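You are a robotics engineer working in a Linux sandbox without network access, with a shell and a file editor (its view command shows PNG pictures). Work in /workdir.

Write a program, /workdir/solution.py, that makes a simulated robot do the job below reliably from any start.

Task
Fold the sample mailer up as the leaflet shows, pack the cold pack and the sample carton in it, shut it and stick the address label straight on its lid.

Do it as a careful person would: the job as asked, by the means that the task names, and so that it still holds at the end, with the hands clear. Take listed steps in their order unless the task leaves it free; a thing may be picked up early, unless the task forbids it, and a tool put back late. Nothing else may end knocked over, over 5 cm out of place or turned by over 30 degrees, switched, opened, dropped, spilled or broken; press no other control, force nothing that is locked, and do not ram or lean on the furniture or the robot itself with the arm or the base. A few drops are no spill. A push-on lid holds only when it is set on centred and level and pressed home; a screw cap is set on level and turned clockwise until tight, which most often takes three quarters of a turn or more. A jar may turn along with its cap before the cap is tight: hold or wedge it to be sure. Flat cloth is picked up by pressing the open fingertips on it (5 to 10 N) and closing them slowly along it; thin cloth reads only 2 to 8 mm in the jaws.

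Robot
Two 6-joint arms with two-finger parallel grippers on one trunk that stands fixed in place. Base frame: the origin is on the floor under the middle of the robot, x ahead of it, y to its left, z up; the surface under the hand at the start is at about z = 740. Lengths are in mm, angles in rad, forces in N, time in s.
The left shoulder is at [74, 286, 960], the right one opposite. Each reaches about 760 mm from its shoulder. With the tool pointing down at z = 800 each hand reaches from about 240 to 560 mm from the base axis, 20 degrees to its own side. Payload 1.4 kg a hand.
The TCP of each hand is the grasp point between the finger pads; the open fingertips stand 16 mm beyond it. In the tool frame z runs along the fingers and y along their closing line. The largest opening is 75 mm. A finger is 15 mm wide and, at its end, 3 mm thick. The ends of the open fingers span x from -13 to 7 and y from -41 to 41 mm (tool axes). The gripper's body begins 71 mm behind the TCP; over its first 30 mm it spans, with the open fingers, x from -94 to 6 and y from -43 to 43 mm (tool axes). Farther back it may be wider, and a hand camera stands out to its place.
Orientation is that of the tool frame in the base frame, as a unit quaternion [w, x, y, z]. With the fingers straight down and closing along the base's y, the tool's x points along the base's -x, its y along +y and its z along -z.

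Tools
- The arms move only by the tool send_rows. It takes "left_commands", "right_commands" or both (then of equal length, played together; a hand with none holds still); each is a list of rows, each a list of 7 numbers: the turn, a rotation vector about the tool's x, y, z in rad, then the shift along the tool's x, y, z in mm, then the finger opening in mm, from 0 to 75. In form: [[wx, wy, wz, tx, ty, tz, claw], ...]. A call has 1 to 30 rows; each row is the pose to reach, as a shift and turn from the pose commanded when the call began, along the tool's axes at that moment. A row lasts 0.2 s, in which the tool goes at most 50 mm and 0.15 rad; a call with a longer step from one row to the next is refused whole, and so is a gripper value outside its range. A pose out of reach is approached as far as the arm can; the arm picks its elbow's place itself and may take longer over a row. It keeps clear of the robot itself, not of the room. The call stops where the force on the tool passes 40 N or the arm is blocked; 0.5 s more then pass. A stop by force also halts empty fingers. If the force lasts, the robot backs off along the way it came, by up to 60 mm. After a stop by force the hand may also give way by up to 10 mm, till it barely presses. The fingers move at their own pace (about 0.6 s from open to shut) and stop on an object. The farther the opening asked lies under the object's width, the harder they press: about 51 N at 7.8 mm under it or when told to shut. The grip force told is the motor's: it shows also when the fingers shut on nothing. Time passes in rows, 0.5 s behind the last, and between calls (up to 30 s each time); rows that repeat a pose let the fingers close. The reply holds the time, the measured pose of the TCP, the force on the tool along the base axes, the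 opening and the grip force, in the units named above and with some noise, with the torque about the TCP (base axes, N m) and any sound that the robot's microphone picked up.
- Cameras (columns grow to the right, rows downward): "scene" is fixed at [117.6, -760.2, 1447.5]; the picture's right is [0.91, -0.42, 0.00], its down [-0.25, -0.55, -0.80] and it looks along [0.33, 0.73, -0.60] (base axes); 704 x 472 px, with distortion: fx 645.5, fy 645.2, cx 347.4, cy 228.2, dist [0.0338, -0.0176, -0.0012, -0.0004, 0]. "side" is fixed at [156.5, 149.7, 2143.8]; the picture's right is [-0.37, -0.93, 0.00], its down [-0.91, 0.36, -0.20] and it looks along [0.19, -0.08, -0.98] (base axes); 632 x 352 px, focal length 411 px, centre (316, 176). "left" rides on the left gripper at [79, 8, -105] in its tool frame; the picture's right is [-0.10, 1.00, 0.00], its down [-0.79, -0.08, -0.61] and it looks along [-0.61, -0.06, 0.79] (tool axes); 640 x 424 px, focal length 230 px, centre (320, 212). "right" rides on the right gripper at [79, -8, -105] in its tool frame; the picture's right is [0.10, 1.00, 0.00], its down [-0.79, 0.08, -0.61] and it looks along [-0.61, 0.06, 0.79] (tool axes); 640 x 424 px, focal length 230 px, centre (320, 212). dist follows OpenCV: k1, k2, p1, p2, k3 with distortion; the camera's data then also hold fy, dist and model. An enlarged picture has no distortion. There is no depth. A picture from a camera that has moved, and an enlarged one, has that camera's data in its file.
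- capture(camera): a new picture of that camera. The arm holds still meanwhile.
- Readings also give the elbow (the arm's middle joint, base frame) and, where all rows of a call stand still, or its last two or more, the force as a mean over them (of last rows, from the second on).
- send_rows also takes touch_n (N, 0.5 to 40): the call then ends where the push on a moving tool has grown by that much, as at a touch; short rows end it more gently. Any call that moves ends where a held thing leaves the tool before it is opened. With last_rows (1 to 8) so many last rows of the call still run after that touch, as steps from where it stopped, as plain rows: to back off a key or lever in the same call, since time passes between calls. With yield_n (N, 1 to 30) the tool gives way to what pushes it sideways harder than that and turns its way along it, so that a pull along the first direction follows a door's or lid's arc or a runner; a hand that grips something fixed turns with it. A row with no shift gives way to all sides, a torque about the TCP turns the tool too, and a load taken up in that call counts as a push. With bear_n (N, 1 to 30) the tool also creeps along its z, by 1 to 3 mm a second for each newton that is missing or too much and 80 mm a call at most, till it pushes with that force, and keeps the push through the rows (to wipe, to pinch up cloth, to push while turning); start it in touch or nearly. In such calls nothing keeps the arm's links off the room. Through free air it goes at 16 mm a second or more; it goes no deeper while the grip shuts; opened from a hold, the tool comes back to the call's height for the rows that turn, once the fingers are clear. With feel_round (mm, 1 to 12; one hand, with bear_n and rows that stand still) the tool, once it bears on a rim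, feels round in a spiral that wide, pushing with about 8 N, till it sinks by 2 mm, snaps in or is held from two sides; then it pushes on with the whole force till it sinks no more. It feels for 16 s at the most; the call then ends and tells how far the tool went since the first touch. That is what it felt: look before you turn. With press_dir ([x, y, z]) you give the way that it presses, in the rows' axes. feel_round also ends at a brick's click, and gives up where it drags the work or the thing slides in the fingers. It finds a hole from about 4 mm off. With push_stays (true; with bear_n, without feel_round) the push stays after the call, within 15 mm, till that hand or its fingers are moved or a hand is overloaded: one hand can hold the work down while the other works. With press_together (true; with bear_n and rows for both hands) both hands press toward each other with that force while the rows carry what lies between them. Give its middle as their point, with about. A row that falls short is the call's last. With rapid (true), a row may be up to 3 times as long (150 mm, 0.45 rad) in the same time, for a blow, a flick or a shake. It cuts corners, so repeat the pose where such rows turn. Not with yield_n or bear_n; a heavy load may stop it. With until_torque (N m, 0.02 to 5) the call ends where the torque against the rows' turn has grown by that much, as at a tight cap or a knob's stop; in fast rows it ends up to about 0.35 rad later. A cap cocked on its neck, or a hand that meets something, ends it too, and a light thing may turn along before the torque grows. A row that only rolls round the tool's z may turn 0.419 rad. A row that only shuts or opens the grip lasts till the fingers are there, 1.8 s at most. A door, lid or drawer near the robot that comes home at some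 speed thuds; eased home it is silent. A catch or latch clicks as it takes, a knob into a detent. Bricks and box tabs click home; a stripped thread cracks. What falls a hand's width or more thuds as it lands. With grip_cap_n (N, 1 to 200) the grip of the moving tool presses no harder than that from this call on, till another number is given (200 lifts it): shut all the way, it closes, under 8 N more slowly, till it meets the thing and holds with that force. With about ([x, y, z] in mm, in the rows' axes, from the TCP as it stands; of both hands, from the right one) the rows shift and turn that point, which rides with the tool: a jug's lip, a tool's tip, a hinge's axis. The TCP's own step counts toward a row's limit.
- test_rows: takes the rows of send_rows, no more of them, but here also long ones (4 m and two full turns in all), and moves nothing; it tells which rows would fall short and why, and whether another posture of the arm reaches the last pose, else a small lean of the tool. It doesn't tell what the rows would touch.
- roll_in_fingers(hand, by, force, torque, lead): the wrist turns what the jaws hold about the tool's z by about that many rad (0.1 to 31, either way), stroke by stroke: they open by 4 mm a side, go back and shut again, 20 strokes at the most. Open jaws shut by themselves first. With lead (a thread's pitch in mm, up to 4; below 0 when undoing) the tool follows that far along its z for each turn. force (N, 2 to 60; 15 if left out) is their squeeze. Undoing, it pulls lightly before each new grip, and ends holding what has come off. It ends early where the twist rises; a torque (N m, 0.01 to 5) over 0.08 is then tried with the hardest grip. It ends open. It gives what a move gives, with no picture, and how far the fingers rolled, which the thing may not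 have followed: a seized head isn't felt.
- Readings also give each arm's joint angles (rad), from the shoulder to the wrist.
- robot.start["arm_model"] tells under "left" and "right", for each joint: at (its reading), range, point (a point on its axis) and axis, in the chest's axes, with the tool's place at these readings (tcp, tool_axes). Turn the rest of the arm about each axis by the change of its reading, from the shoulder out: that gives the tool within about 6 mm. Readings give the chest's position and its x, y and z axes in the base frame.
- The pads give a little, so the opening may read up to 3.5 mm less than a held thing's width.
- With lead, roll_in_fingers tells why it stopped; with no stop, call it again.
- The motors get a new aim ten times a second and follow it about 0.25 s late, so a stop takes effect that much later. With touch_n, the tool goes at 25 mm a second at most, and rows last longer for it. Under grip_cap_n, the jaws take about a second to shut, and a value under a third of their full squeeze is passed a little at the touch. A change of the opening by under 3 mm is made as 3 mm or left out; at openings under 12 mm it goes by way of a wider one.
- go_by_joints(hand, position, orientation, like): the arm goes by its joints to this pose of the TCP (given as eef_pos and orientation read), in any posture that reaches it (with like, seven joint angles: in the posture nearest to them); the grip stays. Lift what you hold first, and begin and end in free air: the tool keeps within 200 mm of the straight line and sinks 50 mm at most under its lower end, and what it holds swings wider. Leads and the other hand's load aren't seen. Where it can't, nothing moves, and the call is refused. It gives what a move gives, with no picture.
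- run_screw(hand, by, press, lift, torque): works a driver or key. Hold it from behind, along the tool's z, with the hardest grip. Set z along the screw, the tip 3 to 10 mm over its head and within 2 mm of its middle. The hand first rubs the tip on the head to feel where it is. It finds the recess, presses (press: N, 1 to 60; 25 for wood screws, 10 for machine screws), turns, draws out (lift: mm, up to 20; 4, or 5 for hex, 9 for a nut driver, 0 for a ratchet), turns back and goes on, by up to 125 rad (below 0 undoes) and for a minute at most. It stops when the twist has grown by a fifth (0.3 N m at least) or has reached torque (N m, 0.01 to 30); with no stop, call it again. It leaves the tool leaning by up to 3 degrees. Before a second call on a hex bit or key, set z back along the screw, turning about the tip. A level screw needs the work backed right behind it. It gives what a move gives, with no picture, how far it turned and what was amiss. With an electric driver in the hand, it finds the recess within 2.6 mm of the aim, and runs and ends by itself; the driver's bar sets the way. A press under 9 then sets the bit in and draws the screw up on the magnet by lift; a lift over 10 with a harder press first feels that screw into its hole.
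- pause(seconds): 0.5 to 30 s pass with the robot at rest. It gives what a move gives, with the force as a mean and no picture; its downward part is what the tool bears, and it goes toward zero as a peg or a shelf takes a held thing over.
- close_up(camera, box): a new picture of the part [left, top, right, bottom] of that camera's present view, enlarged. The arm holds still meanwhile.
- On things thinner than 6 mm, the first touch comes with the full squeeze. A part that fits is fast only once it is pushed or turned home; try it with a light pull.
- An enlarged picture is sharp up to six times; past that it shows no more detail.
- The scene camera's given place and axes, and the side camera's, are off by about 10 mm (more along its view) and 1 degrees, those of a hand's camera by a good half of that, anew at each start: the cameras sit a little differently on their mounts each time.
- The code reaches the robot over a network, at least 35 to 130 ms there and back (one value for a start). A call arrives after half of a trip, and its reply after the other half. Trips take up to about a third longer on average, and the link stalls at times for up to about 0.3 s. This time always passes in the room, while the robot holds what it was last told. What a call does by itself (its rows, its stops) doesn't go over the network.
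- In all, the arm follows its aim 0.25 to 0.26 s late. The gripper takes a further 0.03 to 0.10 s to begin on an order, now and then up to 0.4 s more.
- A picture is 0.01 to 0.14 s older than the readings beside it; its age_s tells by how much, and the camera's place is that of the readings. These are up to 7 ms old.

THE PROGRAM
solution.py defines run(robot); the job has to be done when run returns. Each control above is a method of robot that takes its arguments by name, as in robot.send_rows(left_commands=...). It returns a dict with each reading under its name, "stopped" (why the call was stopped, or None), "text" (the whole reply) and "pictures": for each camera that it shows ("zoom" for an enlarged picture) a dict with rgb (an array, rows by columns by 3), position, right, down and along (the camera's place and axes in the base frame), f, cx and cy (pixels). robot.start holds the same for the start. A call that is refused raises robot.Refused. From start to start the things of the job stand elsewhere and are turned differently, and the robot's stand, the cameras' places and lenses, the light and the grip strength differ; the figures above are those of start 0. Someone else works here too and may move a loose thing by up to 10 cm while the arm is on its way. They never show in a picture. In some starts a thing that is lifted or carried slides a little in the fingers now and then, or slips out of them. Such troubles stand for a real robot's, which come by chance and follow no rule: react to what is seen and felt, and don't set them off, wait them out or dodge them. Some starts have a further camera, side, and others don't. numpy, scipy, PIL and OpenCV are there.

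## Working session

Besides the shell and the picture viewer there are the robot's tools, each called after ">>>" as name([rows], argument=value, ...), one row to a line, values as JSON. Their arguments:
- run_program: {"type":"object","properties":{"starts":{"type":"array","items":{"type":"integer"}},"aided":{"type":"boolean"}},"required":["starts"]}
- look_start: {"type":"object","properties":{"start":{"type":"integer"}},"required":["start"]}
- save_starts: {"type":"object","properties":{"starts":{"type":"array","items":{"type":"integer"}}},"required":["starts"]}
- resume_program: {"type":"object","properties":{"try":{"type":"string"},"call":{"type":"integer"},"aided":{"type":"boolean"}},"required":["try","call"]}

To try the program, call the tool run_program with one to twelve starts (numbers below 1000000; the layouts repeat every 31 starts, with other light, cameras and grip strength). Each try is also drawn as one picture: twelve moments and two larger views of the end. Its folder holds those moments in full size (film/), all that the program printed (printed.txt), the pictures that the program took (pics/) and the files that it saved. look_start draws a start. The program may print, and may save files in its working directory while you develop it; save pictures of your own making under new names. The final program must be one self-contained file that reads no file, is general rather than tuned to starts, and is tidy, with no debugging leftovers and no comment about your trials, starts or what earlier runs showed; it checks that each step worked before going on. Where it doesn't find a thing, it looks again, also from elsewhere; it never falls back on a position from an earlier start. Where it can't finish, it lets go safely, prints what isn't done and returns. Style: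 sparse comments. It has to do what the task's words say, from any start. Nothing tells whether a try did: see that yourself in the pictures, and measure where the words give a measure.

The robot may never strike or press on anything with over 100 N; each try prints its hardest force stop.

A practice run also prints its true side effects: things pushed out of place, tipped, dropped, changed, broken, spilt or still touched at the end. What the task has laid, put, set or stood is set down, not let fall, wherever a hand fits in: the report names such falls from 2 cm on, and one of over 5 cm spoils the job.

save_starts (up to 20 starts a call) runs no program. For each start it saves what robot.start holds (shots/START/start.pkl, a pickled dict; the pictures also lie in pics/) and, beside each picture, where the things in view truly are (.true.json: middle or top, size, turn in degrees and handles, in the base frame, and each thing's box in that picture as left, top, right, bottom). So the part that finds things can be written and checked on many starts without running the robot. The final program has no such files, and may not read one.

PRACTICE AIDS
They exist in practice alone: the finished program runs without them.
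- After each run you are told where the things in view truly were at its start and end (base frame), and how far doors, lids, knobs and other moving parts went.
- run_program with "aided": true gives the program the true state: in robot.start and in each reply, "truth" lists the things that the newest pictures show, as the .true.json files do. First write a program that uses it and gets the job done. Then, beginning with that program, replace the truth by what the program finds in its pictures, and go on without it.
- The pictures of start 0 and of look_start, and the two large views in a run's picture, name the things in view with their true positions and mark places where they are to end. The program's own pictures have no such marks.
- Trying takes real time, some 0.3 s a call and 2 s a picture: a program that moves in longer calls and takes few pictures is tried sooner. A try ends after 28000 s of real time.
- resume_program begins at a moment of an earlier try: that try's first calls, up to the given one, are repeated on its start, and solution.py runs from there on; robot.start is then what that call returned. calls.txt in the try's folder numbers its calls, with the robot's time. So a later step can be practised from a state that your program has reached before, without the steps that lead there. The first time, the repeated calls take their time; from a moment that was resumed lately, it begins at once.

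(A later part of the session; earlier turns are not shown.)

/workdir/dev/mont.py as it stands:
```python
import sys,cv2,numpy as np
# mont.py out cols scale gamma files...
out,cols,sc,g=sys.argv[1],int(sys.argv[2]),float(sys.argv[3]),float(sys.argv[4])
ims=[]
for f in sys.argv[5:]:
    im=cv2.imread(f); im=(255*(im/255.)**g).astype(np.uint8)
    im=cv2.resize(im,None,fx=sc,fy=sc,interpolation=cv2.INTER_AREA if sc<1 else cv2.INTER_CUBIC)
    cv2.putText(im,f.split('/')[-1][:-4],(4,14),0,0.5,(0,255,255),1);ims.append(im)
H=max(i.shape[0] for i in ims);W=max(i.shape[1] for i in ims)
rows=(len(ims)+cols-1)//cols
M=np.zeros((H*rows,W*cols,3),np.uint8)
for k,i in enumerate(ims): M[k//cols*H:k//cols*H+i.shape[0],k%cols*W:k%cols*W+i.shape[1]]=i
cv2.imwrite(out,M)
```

>>> resume_program(try="079_start16", call=382, aided=true)

```text
start 16: the program ran to its end; ended at 1180 s after 238 calls; force stops 0; side effects: none; picture: runs/081_start16/film.png
truly, at the start (base frame, mm): sample mailer middle [441.0, 112.0, 741.0], turned -89.0 degrees; cold pack middle [543.0, 429.0, 749.0], turned 109.0 degrees; sample mailer inside top [445.0, 112.0, 743.0], turned -89.0 degrees; sample carton middle [361.0, 412.0, 749.0], turned 177.0 degrees; address label middle [485.0, -301.0, 816.0], turned -54.0 degrees; sample mailer right front ear middle [355.0, -1.0, 741.0], turned to -0.0 degrees (shut 90.0, open 0.0); sample mailer left front ear middle [349.0, 221.0, 741.0], turned to -0.0 degrees (shut 90.0, open 0.0); sample mailer left inner wall middle [437.0, 301.0, 741.0], turned to 0.0 degrees (shut 90.0, open 0.0); sample mailer left wall top middle [437.0, 267.0, 741.0], turned to 0.0 degrees (shut 90.0, open 0.0); sample mailer left outer wall middle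 [438.0, 232.0, 741.0], turned to -0.0 degrees (shut 90.0, open 0.0); sample mailer front wall middle [351.0, 110.0, 741.0], turned to 0.0 degrees (shut 90.0, open 0.0); sample mailer right wall top middle [445.0, -43.0, 741.0], turned to 0.0 degrees (shut 90.0, open 0.0); sample mailer right outer wall middle [444.0, -8.0, 741.0], turned to -0.0 degrees (shut 90.0, open 0.0); sample mailer right inner wall middle [446.0, -77.0, 741.0], turned to 0.0 degrees (shut 90.0, open 0.0); sample mailer left back ear middle [528.0, 225.0, 741.0], turned to 0.0 degrees (shut 90.0, open 0.0); sample mailer right back ear middle [533.0, 3.0, 741.0], turned to 0.0 degrees (shut 90.0, open 0.0)
truly, at the end (base frame, mm): sample mailer middle [387.0, 128.0, 741.0], turned -77.0 degrees; cold pack middle [398.0, 96.0, 752.0], turned -167.0 degrees; sample carton middle [382.0, 157.0, 752.0], turned -166.0 degrees; address label middle [485.0, -301.0, 816.0], turned -54.0 degrees; sample mailer right wall top middle [405.0, 45.0, 804.0], turned to 91.7 degrees (shut 90.0, open 0.0); sample mailer left wall top middle [368.0, 211.0, 804.0], turned to 90.6 degrees (shut 90.0, open 0.0); sample mailer right lid wing middle [399.0, 53.0, 797.0], turned to 93.2 degrees (shut 90.0, open 0.0); sample mailer lid middle [389.0, 129.0, 819.0], turned to 74.4 degrees (shut 90.0, open 0.0); sample mailer left lid wing middle [367.0, 197.0, 797.0], turned to 103.1 degrees (shut 90.0, open 0.0); sample mailer tuck flap middle [333.0, 116.0, 805.0], turned to 101.2 degrees (shut 90.0, open 0.0); sample mailer right outer wall middle [406.0, 42.0, 773.0], turned to 89.6 degrees (shut 90.0, open 0.0); sample mailer left outer wall middle [367.0, 214.0, 773.0], turned to 89.6 degrees (shut 90.0,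 open 0.0); sample mailer left inner wall middle [369.0, 207.0, 773.0], turned to 88.8 degrees (shut 90.0, open 0.0); sample mailer left front ear middle [336.0, 204.0, 772.0], turned to 89.5 degrees (shut 90.0, open 0.0); sample mailer front wall middle [329.0, 115.0, 773.0], turned to 89.3 degrees (shut 90.0, open 0.0); sample mailer back wall middle [444.0, 141.0, 773.0], turned to 91.1 degrees (shut 90.0, open 0.0)
truly, parts that move: sample mailer right front ear turns from 90 (shut) to 0 (open) degrees: -0 at the start, -0 to 89.5 on the way, 89.5 at the end; sample mailer left front ear turns from 90 (shut) to 0 (open) degrees: -0 at the start, -0 to 89.5 on the way, 89.5 at the end; sample mailer left inner wall turns from 90 (shut) to 0 (open) degrees: 0 at the start, 0 to 88.8 on the way, 88.8 at the end; sample mailer left wall top turns from 90 (shut) to 0 (open) degrees: 0 at the start, 0 to 90.7 on the way, 90.6 at the end; sample mailer left outer wall turns from 90 (shut) to 0 (open) degrees: -0 at the start, -0 to 89.6 on the way, 89.6 at the end; sample mailer front wall turns from 90 (shut) to 0 (open) degrees: 0 at the start, 0 to 89.5 on the way, 89.3 at the end; sample mailer right wall top turns from 90 (shut) to 0 (open) degrees: 0 at the start, 0 to 91.7 on the way, 91.7 at the end; sample mailer right outer wall turns from 90 (shut) to 0 (open) degrees: -0 at the start, -0 to 90.4 on the way, 89.6 at the end
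[531] look shut_lid 0.90 (0.4 0.3 0.0) LW-14
[531] failed shut_lid gaps 60.1 59.7 FW90 BW90 LID74 TK102 LFE90 LBE90 LO90 LT91 LI89 LW103 RFE90 RBE90 RO90 RT92 RI88 RW93
[577] look shut_lid 0.90 (0.3 0.0 -0.1) LW-13
[577] failed shut_lid gaps 60.1 60.1 FW90 BW90 LID75 TK101 LFE90 LBE90 LO90 LT91 LI89 LW103 RFE90 RBE90 RO90 RT92 RI88 RW93
[620] look shut_lid 0.90 (0.2 0.3 -0.3) LW-13
[620] failed shut_lid gaps 60.1 60.1 FW90 BW90 LID74 TK101 LFE90 LBE90 LO90 LT91 LI89 LW103 RFE90 RBE90 RO90 RT92 RI88 RW93
ENDED in 8 shutting the lid: Trouble('the lid does not shut') calls 620 pics 97 546s
```

```bash
cd /workdir; cut -c1-190 runs/081_start16/log.txt | sed 's/LFE90 //;s/LBE90 //;s/RFE90 //;s/RBE90 //;s/LO90 //;s/RO90 //;s/LT91 //;s/LI89 //;s/RT92 //;s/RI88 //' | head -100
```

```text
===== 6 packing
  sight 385 find cold pack (542 427 -71.6) true (541 427 108.6) z749 tilt 0
  sight 390 pick cold pack (540 434 -71.6) true (541 427 108.6) z749 tilt 0
  look 405 lying_inside le sc si share 0.76 moved (3.1 1.7 1.1) err (0.2 0.5 -0.1) | FW89 BW89 | off  0.2s
  sight 407 lying_inside cold pack (385 104 -169.7) true (386 103 -171.4) z752 tilt 0
  sight 409 find sample carton (365 459 2.7) true (366 458 -177.4) z749 tilt 0
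  sight 414 pick sample carton (367 459 2.7) true (366 458 -177.4) z749 tilt 0
  look 431 lying_inside le sc si share 0.79 moved (-3.6 -0.9 -1.7) err (0.1 0.5 -0.2) | FW89 BW89 | off  0.2s
  sight 433 lying_inside sample carton (371 161 -171.2) true (371 162 -170.4) z752 tilt 0
CK 7 call 433 pics 12 99s
===== 7 folding the lid's flaps
> fold_flaps 433
  look 441 hold_lid le ri sc si share 0.81 moved (-4.1 2.9 0.1) err (0.2 -0.3 -0.1) | FW89 BW89 | off  0.9s
> fold_flap 441 left tuck
   443 l [-63 126 215] lag [ 2  0 -1] F [0. 0. 0.] g75 (-1 0 -0.5) FW89 BW89 RT92
   445 l [-48  53 149] lag [ -2  -4 -11] F [0. 0. 0.] g38 (-3 1 0.3) BW90 TK135 RT92
   447 l [-48  59 138] lag [ -4  -2 -21] F [0. 0. 0.] g7 (-2 1 0.3) BW90 LID4 TK168 RW2
   gaps 6.6 2.3
> release_flap 448 left tuck
   449 l [-106   51  220] lag [ 1 -5 -1] F [0. 0. 0.] g75 (-3 3 -0.1) FW89 BW90 TK93 RT92
   gaps 74.9 2.3
  look 455 fold_flaps le ri sc si share 0.82 moved (-3.4 2.9 -0.2) err (-0.0 0.0 0.0) | FW89 BW90 TK93 | off  1.9s
> fold_flap 455 left left wing
   457 l [-128  123  116] lag [1 0 0] F [0. 0. 0.] g75 (-0 0 0.1) BW90 TK93 RT92
   459 l [-45  51 117] lag [ 2 -3 -3] F [0. 0. 0.] g38 (-0 -0 0.3) BW90 TK93 LW141 RT92
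   461 l [-35  57 116] lag [ 6 -2 -4] F [0. 0. 0.] g6 (4 1 1.1) BW90 TK92 LW172 RW3
   gaps 6.2 2.3
  look 468 fold_flaps le ri sc si share 0.80 moved (11.6 5.0 2.1) err (-0.2 0.8 0.2) | FW90 BW90 TK92 LW172 | off  0.9s
> fold_flap 468 right right wing
   470 r [-128  122  116] lag [-1  0  0] F [0. 0. 0.] g75 (1 0 0.2) BW90 TK92 LW172 RT92
   472 r [-45  50 116] lag [ 2 -1 -1] F [0. 0. 0.] g38 (1 2 0.8) BW90 TK92 LW172 RW141
   474 r [-35  56 116] lag [10 -3  0] F [0. 0. 0.] g7 (0 3 0.2) BW90 TK90 LW172 RW172
   gaps 6.2 6.6
> release_flap 475 right right wing
   476 r [-152   46  135] lag [ 0 -3 -2] F [0. 0. 0.] g75 (0 3 0.3) BW90 TK90 LW172 RW93
   gaps 6.2 74.9
> release_flap 477 left left wing
   478 l [-152   46  135] lag [ 3 -9 -3] F [0. 0. 0.] g75 (4 2 0.1) TK90 LW104 RW93
   gaps 74.9 74.9
  look 485 fold_flaps le ri sc si share 0.87 moved (4.1 3.0 0.3) err (0.3 0.5 0.1) | TK90 LW104 RW93 | off  3.3s
CK 8 call 485 pics 40 281s
===== 8 shutting the lid
> shut_lid 485
   488 r [-86 -25  67] lag [-1 -1  0] F [0. 0. 0.] g0 (0 -0 0.0) FW90 BW90 TK90 LW104 RW93
   490 r [-86 -25  66] lag [-1  0  3] F [  0.   0. -12.] g0 (0 -0 0.0) FW90 BW90 TK90 LW104 RW93
   493 l [-22  37 163] lag [ 1 -2  1] F [0. 0. 0.] g75 (0 -0 0.0) FW90 BW90 TK90 LW104 RW93
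   496 l [-22 -35 147] lag [-2 -1 -1] F [0. 0. 0.] g75 (0 -0 0.0) FW90 BW91 LID33 TK90 LW103 RW93
   498 l [-24 -27 128] lag [-3 -3 -2] F [0. 0. 0.] g75 (-0 -0 0.0) FW90 LID38 TK90 LW103 RW93
   503 l [-23 -30 119] lag [1 0 0] F [ 0.  -0.4 -0.4] g69 (-0 -0 0.0) FW90 LID46 TK90 LW103 RW93
   505 l [-21 -12 112] lag [2 6 1] F [ 0.  -0.2 -0.2] g39 (-0 -0 0.0) FW90 LID50 TK115 LW103 RW93
   507 l [-23 -30  82] lag [ 0  2 -2] F [ 0.  -0.5 -1.5] g38 (0 -0 0.1) FW90 LID69 TK115 LW103 RW93
   509 l [-21 -51  87] lag [ 1 -9 -1] F [ 0.  -0.9 -2.9] g71 (0 -0 0.1) FW90 LID67 TK104 LW103 RW93
   511 l [-22 -58  66] lag [ 2 -6  4] F [  0.   0. -10.] g74 (0 -0 0.1) FW89 LID91 TK93 LW103 RW93
   513 l [-22 -58  96] lag [-2 -4  1] F [0. 0. 0.] g74 (-0 0 -0.1) FW89 LID68 TK103 LW103 RW93
   515 r [-86 -25  96] lag [-3 -1 -7] F [0. 0. 0.] g0 (-0 0 -0.1) FW89 LID68 TK103 LW103 RW93
   520 l [-22 -42  67] lag [ 1  3 -2] F [0. 0. 0.] g0 (-0 -2 1.1) FW89 BW91 LID88 TK93 LW103 RW93
   522 l [-22 -42  66] lag [3 4 6] F [  0.   0. -22.] g0 (-0 -2 1.1) FW89 BW91 LID91 TK92 LW103 RW93
   524 l [-22 -42  96] lag [-1 -1  0] F [0. 0. 0.] g0 (-0 -2 1.2) FW89 LID73 TK102 LW103 RW93
  look 531 shut_lid le ri sc si share 0.90 moved (-0.3 -2.2 1.1) err (0.4 0.3 0.0) | LID74 TK102 LW103 RW93 | off LW-14 1.1s
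!! look shut_lid 0.90 (0.4 0.3 0.0) LW-14
!! failed shut_lid gaps 60.1 59.7 FW90 BW90 LID74 TK102 LW103 RW93
> shut_lid 531
   534 r [-86 -25  67] lag [0 0 1] F [0. 0. 0.] g0 (-0 -0 0.2) FW89 BW91 LID74 TK102 LW103 RW93
   536 r [-86 -25  66] lag [0 0 4] F [  0.   0. -12.] g0 (-0 -0 0.2) FW89 BW91 LID74 TK102 LW103 RW93
   539 l [-22  37 163] lag [ 1 -1  1] F [0. 0. 0.] g75 (0 -0 0.1) FW89 BW91 LID74 TK102 LW103 RW93
   542 l [-22 -35 147] lag [-3  0 -1] F [0. 0. 0.] g75 (0 -0 0.1) FW89 BW91 LID74 TK102 LW103 RW93
   544 l [-24 -27 128] lag [ 0 -3  0] F [0. 0. 0.] g75 (0 -0 0.2) FW89 LID74 TK102 LW103 RW93
   549 l [-23 -30 119] lag [3 5 2] F [ 0.  -0.4 -0.4] g69 (0 -0 0.2) FW89 LID74 TK102 LW103 RW93
   551 l [-21 -12 112] lag [1 4 3] F [ 0.  -0.2 -0.2] g35 (0 -0 0.2) FW89 LID73 TK102 LW103 RW93
   553 l [-22 -27  83] lag [6 8 6] F [ 0.  -0.6 -1.5] g35 (0 -0 0.2) FW89 LID89 TK92 LW103 RW93
   555 l [-21 -55  78] lag [ 0 -3  1] F [ 0.  -0.6 -2.9] g70 (0 -0 0.2) FW89 LID79 TK98 LW103 RW93
   557 l [-22 -59  66] lag [ 2 -2  3] F [  0.   0. -10.] g75 (0 -0 0.2) FW89 LID91 TK93 LW103 RW93
   559 l [-22 -59  96] lag [-1  0  1] F [0. 0. 0.] g75 (0 -0 0.2) FW89 LID71 TK103 LW103 RW93
   561 r [-86 -25  96] lag [-2 -1 -5] F [0. 0. 0.] g0 (0 -0 0.2) FW89 LID70 TK103 LW103 RW93
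   566 l [-22 -42  67] lag [ 1  3 -1] F [0. 0. 0.] g0 (-0 -0 0.4) FW89 BW91 LID89 TK93 LW103 RW93
   568 l [-22 -42  66] lag [4 4 6] F [  0.   0. -22.] g0 (-0 -0 0.4) FW89 BW91 LID91 TK92 LW103 RW93
   570 l [-22 -42  96] lag [ 0 -2  2] F [0. 0. 0.] g0 (0 -0 0.4) FW89 LID74 TK101 LW103 RW93
  look 577 shut_lid le ri sc si share 0.90 moved (0.2 -0.5 0.4) err (0.3 0.0 -0.1) | LID75 TK101 LW103 RW93 | off LW-13 1.1s
!! look shut_lid 0.90 (0.3 0.0 -0.1) LW-13
!! failed shut_lid gaps 60.1 60.1 FW90 BW90 LID75 TK101 LW103 RW93
> shut_lid 577
   580 r [-86 -25  67] lag [0 0 0] F [0. 0. 0.] g0 (-0 -0 0.0) FW89 BW91 LID75 TK101 LW103 RW93
   582 r [-86 -25  66] lag [1 1 3] F [  0.   0. -12.] g0 (-0 -0 0.0) FW89 BW91 LID75 TK101 LW103 RW93
   585 l [-22  37 163] lag [ 1 -2  1] F [0. 0. 0.] g75 (0 -0 0.0) FW89 BW91 LID75 TK101 LW103 RW93
   588 l [-22 -35 147] lag [-4 -1 -2] F [0. 0. 0.] g75 (-0 -0 0.1) FW89 BW91 LID75 TK101 LW103 RW93
   590 l [-24 -27 128] lag [0 0 0] F [0. 0. 0.] g75 (-0 -0 0.1) FW89 LID75 TK101 LW103 RW93
   592 l [-23 -30 119] lag [3 5 2] F [ 0.  -0.4 -0.4] g69 (-0 -0 0.1) FW89 LID75 TK101 LW103 RW93
   594 l [-21 -12 112] lag [1 5 4] F [ 0.  -0.2 -0.2] g35 (-0 -0 0.1) FW89 LID74 TK101 LW103 RW93
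   596 l [-22 -28  83] lag [7 8 8] F [ 0.  -0.5 -1.5] g35 (-0 -0 -0.1) FW89 LID89 TK93 LW103 RW93
   598 l [-21 -55  77] lag [ 0 -3  1] F [ 0.  -0.5 -3. ] g70 (-0 -0 -0.1) FW89 LID80 TK98 LW103 RW93
   600 l [-22 -59  66] lag [ 2 -1  3] F [  0.   0. -10.] g75 (-0 -0 -0.1) FW89 LID91 TK93 LW103 RW93
   602 l [-22 -59  96] lag [-2 -2  1] F [0. 0. 0.] g75 (-0 -0 -0.1) FW89 LID72 TK102 LW103 RW93
   604 r [-86 -25  96] lag [-2  1 -4] F [0. 0. 0.] g0 (-0 -0 0.0) FW89 LID72 TK102 LW103 RW93
   609 l [-22 -42  67] lag [1 5 0] F [0. 0. 0.] g0 (-0 -0 0.0) FW89 BW91 LID89 TK92 LW103 RW93
   611 l [-22 -42  66] lag [3 7 6] F [  0.   0. -22.] g0 (-0 -0 0.0) FW89 BW91 LID91 TK92 LW103 RW93
   613 l [-22 -42  96] lag [-4 -1  1] F [0. 0. 0.] g0 (-0 0 0.0) FW89 LID74 TK101 LW103 RW93
  look 620 shut_lid le ri sc si share 0.90 moved (0.2 0.1 -0.1) err (0.2 0.3 -0.3) | LID74 TK101 LW103 RW93 | off LW-13 1.1s
!! look shut_lid 0.90 (0.2 0.3 -0.3) LW-13
!! failed shut_lid gaps 60.1 60.1 FW90 BW90 LID74 TK101 LW103 RW93
Traceback (most recent call last):
```

```bash
cd /workdir; for f in runs/0[2-6]*/log.txt runs/0[2-6]*/printed.txt; do n=$(grep -c -E "LID ?(8[5-9]|9[0-9])|lid.: ?(8[5-9]|9)" $f 2>/dev/null); [ "$n" != "0" ] && echo $f $n; done 2>/dev/null | head -30; ls -t dev/e*.py | head -12 | tr '\n' ' '
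```

```text
runs/0[2-6]*/log.txt
dev/ed.py dev/e40.py dev/e39.py dev/e38.py dev/e37.py dev/e36.py dev/e35.py dev/e33.py dev/e34.py dev/e32.py dev/e31.py dev/e30.py 
```

```bash
cd /workdir; P=runs/081_start16; python dev/mont.py tmp/m.png 3 0.66 0.8 $P/t496.jpg $P/t507.jpg $P/t511.jpg $P/t513.jpg $P/t522.jpg $(ls $P/pics/*_zoom.png | tail -4 | head -1)
```

```text
(no output)
```

View /workdir/tmp/m.png

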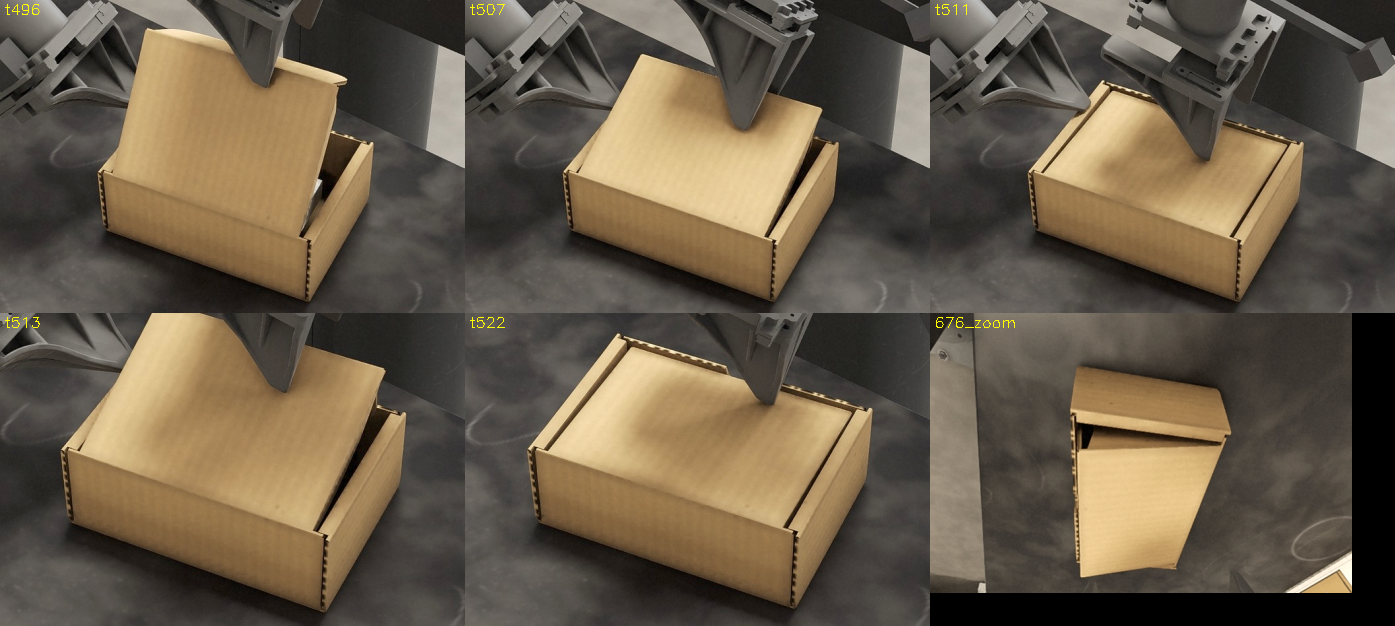

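```bash
cd /workdir; ls runs | head -70 | tr '\n' ' '; grep -l -i "lid" runs/0[2-5]*/printed.txt | tail -20 | tr '\n' ' '; for e in 27 28 29 30 31; do echo "--- e$e"; cat dev/e$e.py | cut -c1-220; done | head -130
```

```text
003_start0 004_start16 005_start16 006_start16 007_start16 008_start16 009_start16 010_start16 011_start16 012_start16 013_start16 014_start16 015_start16 016_start16 017_start16 018_start22 018_start25 018_start5 018_start7 019_start16 020_start16 021_start16 022_start16 023_start16 024_start16 025_start16 026_start16 027_start16 028_start16 029_start16 030_start16 031_start16 032_start16 033_start16 034_start16 035_start16 036_start16 037_start16 038_start16 039_start16 040_start16 041_start16 042_start16 043_start16 044_start16 045_start16 046_start16 047_start16 048_start16 049_start16 050_start16 051_start16 052_start16 053_start16 054_start16 055_start16 056_start16 057_start16 058_start16 059_start16 060_start16 061_start16 062_start16 063_start16 064_start16 065_start16 066_start16 067_start16 068_start16 069_start16 runs/023_start16/printed.txt runs/024_start16/printed.txt runs/025_start16/printed.txt runs/026_start16/printed.txt runs/028_start16/printed.txt runs/029_start16/printed.txt runs/030_start16/printed.txt runs/031_start16/printed.txt runs/032_start16/printed.txt runs/033_start16/printed.txt runs/035_start16/printed.txt runs/036_start16/printed.txt runs/039_start16/printed.txt runs/040_start16/printed.txt runs/047_start16/printed.txt runs/050_start16/printed.txt runs/056_start16/printed.txt runs/057_start16/printed.txt runs/058_start16/printed.txt runs/059_start16/printed.txt --- e27
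def run(robot):
    robot,(rig,b)=restore(robot);NAMES[:]=['BW','LBE','RBE'];b.angles['back']=74
    sweep_back(b,first=False);b.angles['back']=88;relocate(b,'free');print(ang(rig,'BW'));checkpoint('bw',robot,(rig,b))
    take_front(b,'right');centre(b,'right',flat(385,20,-90));b.angles['front']=90
    checkpoint('held',robot,(rig,b));NAMES[:]=['BW','LBE']
    fold_ear(b,'left','back');relocate(b,'be');NAMES[:]=['BW','LFE']
    fold_ear(b,'left','front',164);relocate(b,'fe');checkpoint('ears',robot,(rig,b))
    NAMES[:]=['BW','LO','LT','LI']
    tip_side(b,'right');b.bent('left outer',45);relocate(b,'tipped');wh(b,'right')
    b.angles['back']=74;right_back(b,'left');relocate(b,'righted');print(ang(rig,'BW'))
    checkpoint('tipped',robot,(rig,b))
    roll_in(b,'left');relocate(b,'end');checkpoint('left',robot,(rig,b))
--- e28
def run(robot):
    robot,(rig,b)=restore(robot);b.angles['back']=19
    b.do(left=[to(raised(backed(b.goal('left'),30),60),20)],right=b.ease('right')+[to(raised(b.goal('right'),70),15)])
    take_front(b,'right');centre(b,'right',flat(385,20,-90));b.angles['front']=90;NAMES[:]=['LFE']
    fold_ear(b,'left','front',164);relocate(b,'fe');checkpoint('ears',robot,(rig,b))
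    NAMES[:]=['LO','LT','LI'];hand='left';y=-12;lean=16
    def W(t1,t2,tilt,gap,s=25,pull=0.0):
        A={'left outer':t1,'left top':t2/2,'left inner':t2/2};F=frame('left inner',A)
        T=against('left inner',A,-158.1-s,y,0,tilt,90,lean) if t1+t2<190 else tool(spot('left inner',A,-158.1-s,y,0),0,tilt,90,lean)
        d=T[:3,1]*np.sign(T[0,1]);f=max(b.moment('top',t2/2)/(s+3),b.moment('outer',t1)/(s+3+63*max(0,np.cos(np.radians(t2))))*(t2<30))
        return shift(*(-gap/2*d))@T,F[:3,:3],(-pull*f,0,f)
    G=b.goal('right');T=tool((-195,y,6),0,50,90,lean)
    b.do(right=[to(force=(0,0,-4)),to(about((-88,0,0),ry(-8))@G,5,hold=1)]);relocate(b,'lifted');pk(b,'lifted')
    b.do(free=True,left=[to(shift(-80,0,50)@T,0,claw=0),to(shift(-50,0,0)@T,12),to(T,8)])
    b.do(right=[to(G,5),to(force=(0,0,-12),hold=1)]);relocate(b,'set')
    b.sweep(hand,[[W(20,3,48,0,40),W(35,6,45,0,40),W(50,14,45,0,30)],[W(65,24,44,0),W(80,40,40,0)]],step=8)
    T,R,F=W(80,40,40,44);b.do(**{hand:[to(between(b.goal(hand),T,(i+1)/4),8,R@F,claw=11*(i+1)) for i in range(4)]})
    b.sweep(hand,[[W(88,62,34,44,pull=.2),W(90,90,26,44,pull=.3)],[W(90,110,20,44,28,pull=.2),W(90,128,14,44,32)]],step=7)
    checkpoint('down',b.rig.robot,(b.rig,b))
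    E=tool((-84.8,y,26),0,0,90,lean)
    b.do(options={'grip_cap_n':10},**{hand:[to(between(b.goal(hand),E,.5),3,(0,0,-3),claw=26,hold=2)]});wh(b,hand,ang(b.rig,*NAMES))
    for c in (20,15,11,0):
        b.do(**{hand:[to(E,3,(0,0,-4),claw=c,hold=4)]});wh(b,hand,ang(b.rig,*NAMES))
    b.do(**{hand:[to(force=(0,0,-12),hold=4)]});wh(b,hand,ang(b.rig,*NAMES))
    b.do(options={'grip_cap_n':200},**{hand:[to(force=(0,0,-6)),to(),to(claw=30,hold=2),to(backed(E,70),15)]});pk(b,'done',(-80,0,50),110)
--- e29
def run(robot):
    robot,(rig,b)=restore(robot);hand='left';y=-10;lean=18
    P=lambda gap,z,tilt=0:tool((-89.8+gap/2,y,z),0,tilt,90,lean)
    def st(tag):
        t=truth_now(rig,['left wall top','left inner wall','back wall']);wh(b,hand,tag+' O %s T %s I %s BW %s'%tuple(t.get(k,{}).get('now') for k in('left outer wall','left wall top','left inner wall','back wall'))+' gri
    b.do(**{hand:[to(P(44,28,6),4,(0,0,-3)),to(P(44,16),4,(0,0,-2),hold=1)]});st('deep')
    b.do(**{hand:[to(P(c,16),3,claw=c) for c in (36,28,20)]+[to(P(9.4,16),3,claw=0,hold=4)]});st('shut')
    b.do(**{hand:[to(P(9.4,16),3,claw=0,hold=4)]});st('shut')
    for i in range(3):
        b.do(**{hand:[to(claw=13,hold=6)]});st('eased')
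        b.do(**{hand:[to(claw=0,hold=6)]});st('shut')
    b.do(**{hand:[to(claw=13,hold=4),to(claw=18,hold=4)]});st('open')
    b.do(**{hand:[to(claw=30,hold=2),to(backed(P(9.4,11),85),15)]});st('off')
    checkpoint('rolled',robot,(rig,b))
    T=tool((-85,-10,67),0,0,90,18)
    b.do(free=True,**{hand:[to(raised(T,25),0,claw=0),to(raised(T,8),8),to(T,3)]})
    for f in (8,16,26):
        b.do(**{hand:[to(force=(0,0,-f),hold=3)]});st('press%d'%f)
    b.do(**{hand:b.ease(hand)+[to(raised(T,40),10)]});st('off')
--- e30
def run(robot):
    robot,(rig,b)=restore(robot);b.angles['back']=83
    take_front(b,'left');centre(b,'left',flat(385,90,-90));b.angles['front']=90
    NAMES[:]=['BW','RBE']
    fold_ear(b,'right','back',160);relocate(b,'be');NAMES[:]=['BW','RFE']
    fold_ear(b,'right','front',160);relocate(b,'fe')
    b.angles['back']=min(b.angles['back'],74);right_back(b,'right');relocate(b,'righted');print(ang(rig,'BW'))
    checkpoint('ears',robot,(rig,b));NAMES[:]=['FW','BW','RFE','RBE']
    P=lambda z,y=8:tool((-85,y,z),0,0,90,26)
    b.do(free=True,right=[to(backed(P(20),110),0,claw=44),to(backed(P(20),50),15),to(P(20),6,hold=1)]);wh(b,'right',ang(rig,*NAMES));pk(b,'over',(60,0,50),110)
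    b.do(options={'grip_cap_n':12},right=[to(claw=0,hold=8)]);wh(b,'right',ang(rig,*NAMES))
    for z,f in((15,6),(10,12),(7,16)):
        b.do(right=[to(P(z),3,(0,0,-f),hold=2)]);wh(b,'right',ang(rig,*NAMES))
    b.do(options={'grip_cap_n':200},right=[to(force=(0,0,-10),hold=5)]);wh(b,'right',ang(rig,*NAMES))
    b.do(left=[to(),to(claw=30,hold=3),to(backed(b.goal('left'),70),12)]);wh(b,'right',ang(rig,*NAMES));pk(b,'held',(60,0,50),110);relocate(b,'held')
    checkpoint('both',robot,(rig,b))
--- e31
def run(robot):
    robot,(rig,b)=restore(robot);NAMES[:]=['FW','BW']
    G=b.goal('left');L=lambda k:hinged(-59,k*-1+90)@G
    def st(tag):
        t=b.tip('right')[:3,3];print(tag,ang(rig,*NAMES),'tip',t,'Fz %.0f grip %.0f gap %.1f'%(rig.reply['right_wrist_force'][2],rig.reply['right_gripper_force'],rig.arms['right'].gap))
    first=True
    for fw,y,z,lean,cap in ((90,13,20,35,5),(82,12,21,35,8),(82,12,21,35,200),(76,14,23,42,8)):
        P=lambda z,y=y:tool((-85,y,z),0,0,90,lean)
        print('--',fw,y,z,lean,cap)
        b.do(left=[to(L(fw),3,(0,0,-8))])
        if first: b.do(free=True,right=[to(backed(P(z),110),0,claw=30),to(backed(P(z),50),15),to(P(z),6,hold=1)])
        else: b.do(right=[to(P(z),4,hold=1)])
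        first=False;st('over')
        b.do(options={'grip_cap_n':cap},right=[to(claw=0,hold=12)]);st('shut')
        b.do(right=[to(P(z-6),2,(0,0,-8),hold=1)],left=[to(L((fw+92)/2),2,(0,0,-8))]);st('half')
        b.do(right=[to(P(z-12),2,(0,0,-16),hold=2)],left=[to(L(93),2,(0,0,-8))]);st('down')
        b.do(options={'grip_cap_n':200},right=[to(force=(0,0,-4)),to(claw=24,hold=3),to(force=(0,0,0))])
```

```bash
cd /workdir; for r in 028 029 030 031 032 033; do echo "--- $r"; grep -i -h -E "lid" runs/${r}_start16/printed.txt | cut -c1-170 | tail -9; done
```

```text
--- 028
  at [-97.  79.  29.] lag [ 1. -1. -0.] F [ 0.5 -0.4  5.5] BW=42 LBE=30 LID=? LW=0
  at [-97.  79.  29.] lag [ 1. -1. -0.] F [ 0.7 -0.5  5.4] BW=42 LBE=30 LID=? LW=0
  rest BW=16 LBE=15 LID=? LW=0
  at [-85. 122.  25.] lag [11. -0.  3.] F [0.  0.  1.1] BW=18 LBE=16 LID=-0 LW=0
  at [-60. 128.  15.] lag [-14.   2. -13.] F [2.  0.2 2.4] BW=16 LBE=15 LID=-1 LW=-1
  at [-55. 114.  44.] lag [-10.   2. -20.] F [-0.1 -0.3  5.2] BW=16 LBE=15 LID=-1 LW=-1
  at [-55.  84.  61.] lag [ -2.  16. -25.] F [-1.3 -1.9  5.4] BW=16 LBE=15 LID=? LW=-1
  at [-55.  54.  61.] lag [  3.  18. -37.] F [-1.3 -2.8  6.5] BW=16 LBE=15 LID=? LW=?
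  at [-55.  35.  56.] lag [  9.  15. -40.] F [-0.9 -3.5  6.5] BW=16 LBE=15 LID=? LW=?
--- 029
  at [-55.  26.  51.] lag [0. 4. 1.] F [ 0.9 -1.3  6.5] BW=137 LBE=-4 LID=-2 LW=-1 RW=-6
132 ([399.0, 19.0, 741.0], -93.0, 0) FW=0 BW=137 RFE=1 LBE=-4 RBE=-4 LO=0 LT=1 RO=0 LID=-2 LW=-1 RW=-6
gone ([386.0, 17.0, 741.0], -88.0, 0) FW=0 BW=137 LFE=0 LBE=-4 LO=0 LT=1 LI=0 RI=0 LID=-0 LW=-1 RW=-1
  at [-55.  17.  41.] lag [ 0. -8. -6.] F [ 0.7 -1.1  7.6] BW=140 LBE=-6 LID=-0 LW=-1 RW=-1
  at [-55.  10.  30.] lag [-1. -7.  5.] F [ 1.  -1.2  7.8] BW=143 LBE=-13 LID=-0 LW=-1 RW=-1
  at [-55.   4.  17.] lag [-1. -4. 17.] F [ 1.6 -1.3  9.5] BW=147 LBE=-22 LID=-0 LW=-1 RW=-1
  at [-55.   4.  17.] lag [-1. -5. 14.] F [ 2.  -2.3 12.2] BW=149 LBE=-27 LID=-0 LW=-1 RW=-1
168 ([381.0, 17.0, 741.0], -87.0, 0) FW=0 BW=149 LFE=0 LBE=-28 LO=0 LT=1 LI=0 RI=0 LID=-0 LW=-1 RW=-1
BW=? LBE=-8 LID=? LW=0 RW=-1
--- 030
off ([378.0, 22.0, 777.0], -88.0, 35) FW=35 BW=2 RFE=0 LBE=31 LO=1 LT=0 LI=0 RO=1 RT=0 LID=0 LW=0
--- 031
  at [-55.  31.  49.] lag [ 1.  3. -2.] F [ 1.8 -0.9  7.6] FW=35 BW=135 LBE=-1 LID=-6
132 ([394.0, 17.0, 741.0], -93.0, 0) FW=35 BW=135 RFE=0 LBE=-1 RBE=-2 LO=0 RO=1 RT=0 LID=-6 LW=-1 RW=-9
gone ([379.0, 10.0, 741.0], -83.0, 0) FW=35 BW=137 LFE=0 LBE=-3 LO=0 LT=1 LI=1 RI=0 LID=-1 LW=-1 RW=-1
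  at [-55.  25.  45.] lag [ -3. -12. -17.] F [ 1.9 -1.3  7.6] FW=35 BW=139 LBE=-5 LID=-0
  at [-55.  21.  42.] lag [ -3. -13. -11.] F [ 1.5 -2.6  5.9] FW=35 BW=139 LBE=-7 LID=-0
  at [-55.  21.  42.] lag [ -3. -12. -11.] F [ 1.2 -4.1  4.8] FW=35 BW=139 LBE=-7 LID=-0
FW=35 BW=139 LBE=-7 LID=-0
FW=35 BW=139 LBE=-7 LID=-0
FW=35 BW=139 LBE=-7 LID=-0
--- 032
up ([374.0, 23.0, 741.0], -87.0, 0) FW=91 BW=77 RFE=0 LBE=1 RBE=-1 RO=0 RT=0 RI=-0 LID=0 LW=-0 RW=-1
backear ([374.0, 23.0, 741.0], -88.0, 0) FW=90 BW=58 LFE=0 RFE=0 LBE=160 LO=0 LT=1 RO=0 RT=0 LID=0 LW=-0
--- 033
tipped ([384.0, 63.0, 800.0], -92.0, 42) FW=88 BW=80 RFE=0 LBE=85 RBE=-1 LT=1 LI=1 RO=0 RT=0 LID=0 LW=1
```

```bash
cd /workdir; for r in 047 050 056 057 058 059; do echo "--- $r"; grep -i -h -E "lid" runs/${r}_start16/printed.txt | cut -c1-150 | tail -7; done; grep -l "lid" dev/e3[2-9].py dev/e40.py
```

```text
--- 047
backear ([386.0, 86.0, 741.0], -90.0, 0) FW=89 BW=71 LFE=0 RFE=0 RBE=164 LO=0 LT=1 RO=1 RT=1 LID=0 RW=-1
--- 050
box ([400.0, 128.0, 741.0], -76.0, 0) FW=92 BW=76 LFE=101 RFE=89 LBE=97 LO=27 LT=40 LI=115 LID=-1 LW=-1 TK=-0
--- 056
held ([285.0, 29.0, 742.0], -75.0, 0) BW=90 LBE=90 RBE=90 LT=90 RO=90 RT=95 RI=86 LID=1 LW=1 RW=-1 TK=0
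held ([148.0, -60.0, 621.0], -96.0, 4) BW=91 LFE=90 LBE=90 LO=90 LT=90 LI=90 LID=-0 LW=3 RW=-1 TK=-49
--- 057
held ([396.0, 99.0, 742.0], -89.0, 0) FW=89 BW=90 RFE=90 LT=90 LI=90 RO=90 RT=95 RI=86 LID=-1 RW=-1 TK=0
held ([396.0, 98.0, 741.0], -89.0, 0) FW=89 BW=90 LFE=90 LO=90 LT=90 LI=90 RT=94 RI=86 LID=-1 LW=-1 TK=0
--- 058
  LID=-1 TK=79 LW=172 RW=1 left goal [-35.3  55.8 122.4] is [-43.   60.1 124.9] F [-6.5 -2.1  2.8] gap 6.2
wing ([392.0, 102.0, 742.0], -89.0, 0) BW=90 LBE=90 LT=90 LI=90 RO=90 RT=94 RI=86 LID=-1 LW=172 RW=1 TK=79
  LID=0 TK=79 LW=172 RW=25 right goal [-124.    72.3  122.4] is [-132.9   84.6  125.4] F [-2.1  3.8 -0.6] gap 74.9
  LID=0 TK=79 LW=172 RW=100 right goal [-75.2  49.  122.4] is [-82.9  54.3 119.1] F [-2.9 -2.2  1. ] gap 61.6
  LID=0 TK=79 LW=172 RW=140 right goal [-45.4  50.  122.4] is [-51.1  51.2 120.3] F [-2.3 -2.7  0.8] gap 37.8
  LID=-0 TK=79 LW=172 RW=172 right goal [-35.3  55.8 122.4] is [-46.2  58.2 120.1] F [-8.8 -4.5  2.9] gap 6.2
done ([401.0, 91.0, 741.0], -87.0, 0) LBE=90 LO=90 LT=90 LI=90 RO=90 RT=94 RI=86 LID=-1 LW=104 RW=74 TK=79
--- 059
reloc  [  0.4 -29.6] 3.0 FW=90 BW=91 LID=12 TK=104 LBE=90 LO=90 LT=90 LI=90 LW=103 RT=94 RW=74
reloc  [ -1.8 -28. ] 3.6 FW=90 BW=91 LID=4 TK=88 LBE=90 LO=90 LT=90 LI=90 LW=103 RT=94 RW=74
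let ([343.0, 88.0, 741.0], -81.0, 0) FW=90 BW=91 LBE=90 LO=90 LT=90 LI=90 RT=94 LID=4 LW=103 RW=74 TK=88
reloc  [  2.5 -58.3] 2.3 BW=91 LID=-7 TK=107 LBE=90 LO=90 LT=90 LI=90 LW=103 RT=94 RI=86 RW=74
reloc  [ 0.6 -1.1] 0.4 BW=91 LID=-13 TK=115 LBE=90 LO=90 LT=90 LI=90 LW=103 RT=94 RI=86 RW=74
reloc  [ -0.5 -38.3] 2.2 BW=90 LID=-12 TK=91 LBE=90 LO=90 LT=89 LI=90 LW=103 RT=93 RI=86 RW=74
shut ([250.0, 70.0, 757.0], -78.0, 14) BW=90 LBE=90 LO=90 LT=89 LI=90 RT=93 RI=86 LID=-12 LW=103 RW=74 TK=91
dev/e36.py
dev/e37.py
```

```bash
cd /workdir; for r in 060 061 062 063 064; do echo "--- $r"; ls runs/${r}_start16 | tr '\n' ' '; tail -12 runs/${r}_start16/printed.txt | cut -c1-170 ; done; cat dev/e37.py | cut -c1-200
```

```text
--- 060
calls.txt ck_flaps.pkl ck_shut.pkl film film.png pics printed.txt solution.py v00_jam.jpg   LID=-0 TK=80 LW=104 RW=93 left goal [-73.4  48.5 116.4] is [-73.6  49.2 115.8] F [-1.   2.3 -0.9] gap 60.5
  LID=-0 TK=80 LW=104 RW=93 left goal [-102.    58.8  116.4] is [-101.6   60.2  115.7] F [-0.7  1.9 -0.7] gap 74.5
  LID=-0 TK=80 LW=104 RW=93 left goal [-152.2   46.3  135.2] is [-154.3   47.1  135.7] F [ 2.  -1.4  0.4] gap 74.5
reloc done [ 3.  -0.1] -0.7 BW=90 TK=80 LO=90 LT=90 LI=90 LW=104 RO=90 RT=94 RI=86 RW=93
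CK flaps 376 131s
   right goal [-86. -25.  66.] is [-86.4 -25.   63.2] F [-1.3  0.6 14.6] gap 0.0
   left goal [-10.   -7.3 147.7] is [-11.3   4.1 151.4] F [0.9 3.9 2.3] gap 74.9
reloc  [-0.1  0.1] -0.1 FW=90 BW=91 LID=10 TK=80 LT=90 LI=90 LW=103 RO=90 RT=94 RI=86 RW=93
   left goal [-10.  -18.4 119.6] is [-10.9   1.  131.2] F [-1.   2.5  5.1] gap 66.7
reloc  [-0.1  0.1] -0.1 FW=90 BW=91 LID=17 TK=89 LT=90 LI=90 LW=103 RO=90 RT=94 RI=86 RW=93
jam ([392.0, 91.0, 741.0], -89.0, 0) FW=90 BW=91 LT=90 LI=90 RO=90 RT=94 RI=86 LID=17 LW=103 RW=93 TK=89
CK shut 387 153s
--- 061
calls.txt ck_shut.pkl film film.png pics printed.txt solution.py v00_lid.jpg v01_lid.jpg v02_let.jpg v03_shut.jpg reloc  [-0.1  0. ] 0.0 FW=90 LID=81 TK=75 LO=90 LT=90 LI=90 LW=103 RO=90 RT=94 RI=86 RW=93
   left goal [-22.  -48.4  68.3] is [-22.  -34.8  66.1] F [-0.2  0.2 10.2] gap 74.9
reloc  [-0.1  0. ] 0.0 FW=91 LID=85 TK=65 LO=90 LT=90 LI=90 LW=103 RO=90 RT=94 RI=86 RW=93
reloc  [0. 0.] 0.0 FW=91 LID=58 TK=72 LO=90 LT=90 LI=90 LW=103 RO=90 RT=94 RI=86 RW=93
let ([392.0, 91.0, 741.0], -89.0, 0) FW=91 LO=90 LT=90 LI=90 RO=90 RT=94 RI=86 LID=58 LW=103 RW=93 TK=72
   left goal [-10. -42.  66.] is [-12.8 -45.4  67.7] F [-0.1 -0.9 16.9] gap 0.0
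reloc  [1.3 1.1] 0.9 FW=91 BW=91 LID=87 TK=47 LBE=90 LO=90 LT=90 LI=90 LW=103 RT=94 RW=93
   left goal [-12.  -42.9  66. ] is [-16.  -48.   65.2] F [ 1.3 -1.3 27. ] gap 0.0
reloc  [0. 0.] 0.0 FW=91 BW=91 LID=87 TK=33 LBE=90 LO=90 LT=90 LI=90 LW=103 RT=94 RW=93
reloc  [0.1 0.1] 0.1 FW=91 LID=55 TK=61 LO=90 LT=90 LI=90 LW=103 RO=90 RT=94 RI=86 RW=93
shut ([393.0, 90.0, 741.0], -88.0, 0) FW=91 LO=90 LT=90 LI=90 RO=90 RT=94 RI=86 LID=55 LW=103 RW=93 TK=61
CK shut 433 198s
--- 062
calls.txt ck_shut.pkl film film.png pics printed.txt solution.py v00_lid.jpg v01_lid.jpg v02_let.jpg v03_shut.jpg lid ([392.0, 91.0, 741.0], -88.0, 0) FW=90 LFE=90 LBE=90 LO=90 LT=90 LI=90 RO=90 RT=94 RI=86 LID=64 LW=103 RW=93 TK=93
  inLID=80 TK=83 left goal [-19.4 -27.6  81. ] is [-25.8 -43.9  69.9] F [ 0.6 -0.3  2.8] gap 39.8
lid ([392.0, 91.0, 741.0], -89.0, 0) FW=91 LFE=90 LBE=90 LO=90 LT=90 LI=90 RO=90 RT=94 RI=86 LID=80 LW=103 RW=93 TK=83
  openLID=78 TK=83 left goal [-20.7 -50.6  78.9] is [-26.5 -52.2  74.8] F [-1.1  0.   1.9] gap 74.9
  downLID=86 TK=57 left goal [-22.  -53.5  65.9] is [-27.8 -55.6  68.3] F [-1.5 -4.  11.8] gap 74.9
  letLID=63 TK=70 left goal [-22.  -53.5  95.9] is [-21.3 -49.9  99. ] F [ 0.   0.4 -0.9] gap 74.9
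let ([392.0, 91.0, 741.0], -89.0, 0) FW=91 LFE=90 LBE=90 LO=90 LT=90 LI=90 RO=90 RT=94 RI=86 LID=63 LW=103 RW=93 TK=70
  LID=87 TK=44 left goal [-22. -42.  66.] is [-20.2 -48.5  68.6] F [ 0.1 -1.2 18.7] gap 0.0
  LID=87 TK=33 left goal [-22. -42.  66.] is [-22.  -50.5  64.1] F [ 0.6 -1.7 26.1] gap 0.0
reloc  [-2.1 -1.8] 1.6 FW=91 BW=91 LID=55 TK=61 LFE=90 LBE=90 LO=90 LT=90 LI=90 LW=103 RO=90 RT=94 RI=86 RW=93
shut ([390.0, 93.0, 741.0], -87.0, 0) FW=91 LFE=90 LBE=90 LO=90 LT=90 LI=90 RO=90 RT=94 RI=86 LID=55 LW=103 RW=93 TK=61
CK shut 413 75s
--- 063
calls.txt ck_shut.pkl film film.png pics printed.txt solution.py v00_lid.jpg v01_lid.jpg v02_let.jpg v03_shut.jpg   [ 0.3  1.9 -0.2]LID=71 TK=115 left goal [-20.1 -22.7  91.1] is [-25.1 -33.7  84.2] F [ 0.1 -1.5  1.5] gap 33.5
  [0.4 2.7 0.1]LID=78 TK=115 left goal [-19.7 -25.3  81. ] is [-24.6 -34.9  75. ] F [-0.6 -3.2  3.8] gap 33.5
lid ([392.0, 91.0, 741.0], -89.0, 0) FW=90 LFE=90 LBE=90 LO=90 LT=90 LI=90 RO=90 RT=94 RI=86 LID=78 LW=103 RW=93 TK=115
  [0.7 3.  0.2]LID=48 TK=101 left goal [-20.7 -50.9  77.7] is [-13.8 -18.7  93.4] F [-1.5 -1.   4.2] gap 74.9
  downLID=84 TK=67 left goal [-22.  -53.5  65.9] is [-17.3 -38.2  66.9] F [-0.7 -0.8  6.8] gap 74.9
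  letLID=61 TK=70 left goal [-22.  -53.5  95.9] is [-18.4 -47.3 100.3] F [0.8 0.6 0.4] gap 74.9
let ([392.0, 91.0, 741.0], -89.0, 0) FW=91 LFE=90 LBE=90 LO=90 LT=90 LI=90 RO=90 RT=94 RI=86 LID=61 LW=103 RW=93 TK=70
  LID=87 TK=44 left goal [-22. -42.  66.] is [-21.2 -51.   68.5] F [-0.4 -1.8 17.3] gap 0.0
  LID=87 TK=32 left goal [-22. -42.  66.] is [-22.5 -53.   64. ] F [ 1.5 -1.4 25.2] gap 0.0
reloc  [-3.1 -3.1] 2.4 FW=91 BW=91 LID=56 TK=60 LFE=90 LBE=90 LO=90 LT=90 LI=90 LW=103 RO=90 RT=94 RI=86 RW=93
shut ([389.0, 94.0, 741.0], -86.0, 0) FW=91 LFE=90 LBE=90 LO=90 LT=90 LI=90 RO=90 RT=94 RI=86 LID=56 LW=103 RW=93 TK=60
CK shut 419 84s
--- 064
calls.txt ck_shut.pkl film film.png pics printed.txt solution.py v00_lid.jpg v01_let.jpg v02_shut.jpg   inLID=66 TK=115 left goal [-26.1 -31.6  90.7] is [-26.1 -31.6  90.7] F [-0.  -1.4  2.3] gap 32.8
lid ([392.0, 91.0, 741.0], -89.0, 0) FW=90 LFE=90 LBE=90 LO=90 LT=90 LI=90 RO=90 RT=94 RI=86 LID=66 LW=103 RW=93 TK=115
67.20069698677422 82.05982425105306
  openLID=65 TK=104 left goal [-21.4 -52.7  91.2] is [-22.5 -45.5  92.3] F [-0.8  0.4  1.8] gap 70.2
  downLID=91 TK=90 left goal [-22.  -60.6  65.9] is [-24.3 -57.   61.5] F [-1.1 -0.2  5.6] gap 74.9
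  letLID=91 TK=89 left goal [-22.  -60.6  95.9] is [-17.6 -55.6 100.5] F [-0.6 -0.3 -1.4] gap 74.9
let ([392.0, 91.0, 741.0], -89.0, 0) FW=89 BW=91 LFE=90 LO=90 LT=90 LI=90 RO=90 RT=94 RI=86 LID=91 LW=103 RW=93 TK=89
  LID=91 TK=88 left goal [-22. -42.  66.] is [-19.1 -47.5  61.1] F [ 0.2 -0.3 14.9] gap 0.0
  LID=91 TK=88 left goal [-22. -42.  66.] is [-20.1 -49.   59.4] F [ 0.7 -0.9 23.3] gap 0.0
reloc  [-0.2  0. ] 0.1 FW=89 BW=91 LID=91 TK=88 LFE=90 LBE=90 LO=90 LT=90 LI=90 LW=103 RO=90 RT=94 RI=86 RW=93
shut ([392.0, 91.0, 741.0], -89.0, 0) FW=89 BW=91 LFE=90 LBE=90 LO=90 LT=90 LI=90 RO=90 RT=94 RI=86 LID=91 LW=103 RW=93 TK=88
CK shut 413 77s
def run(robot):
    robot,(rig,b)=restore(robot)
    shut_lid(b,'left')
    checkpoint('shut',robot,(rig,b))
```

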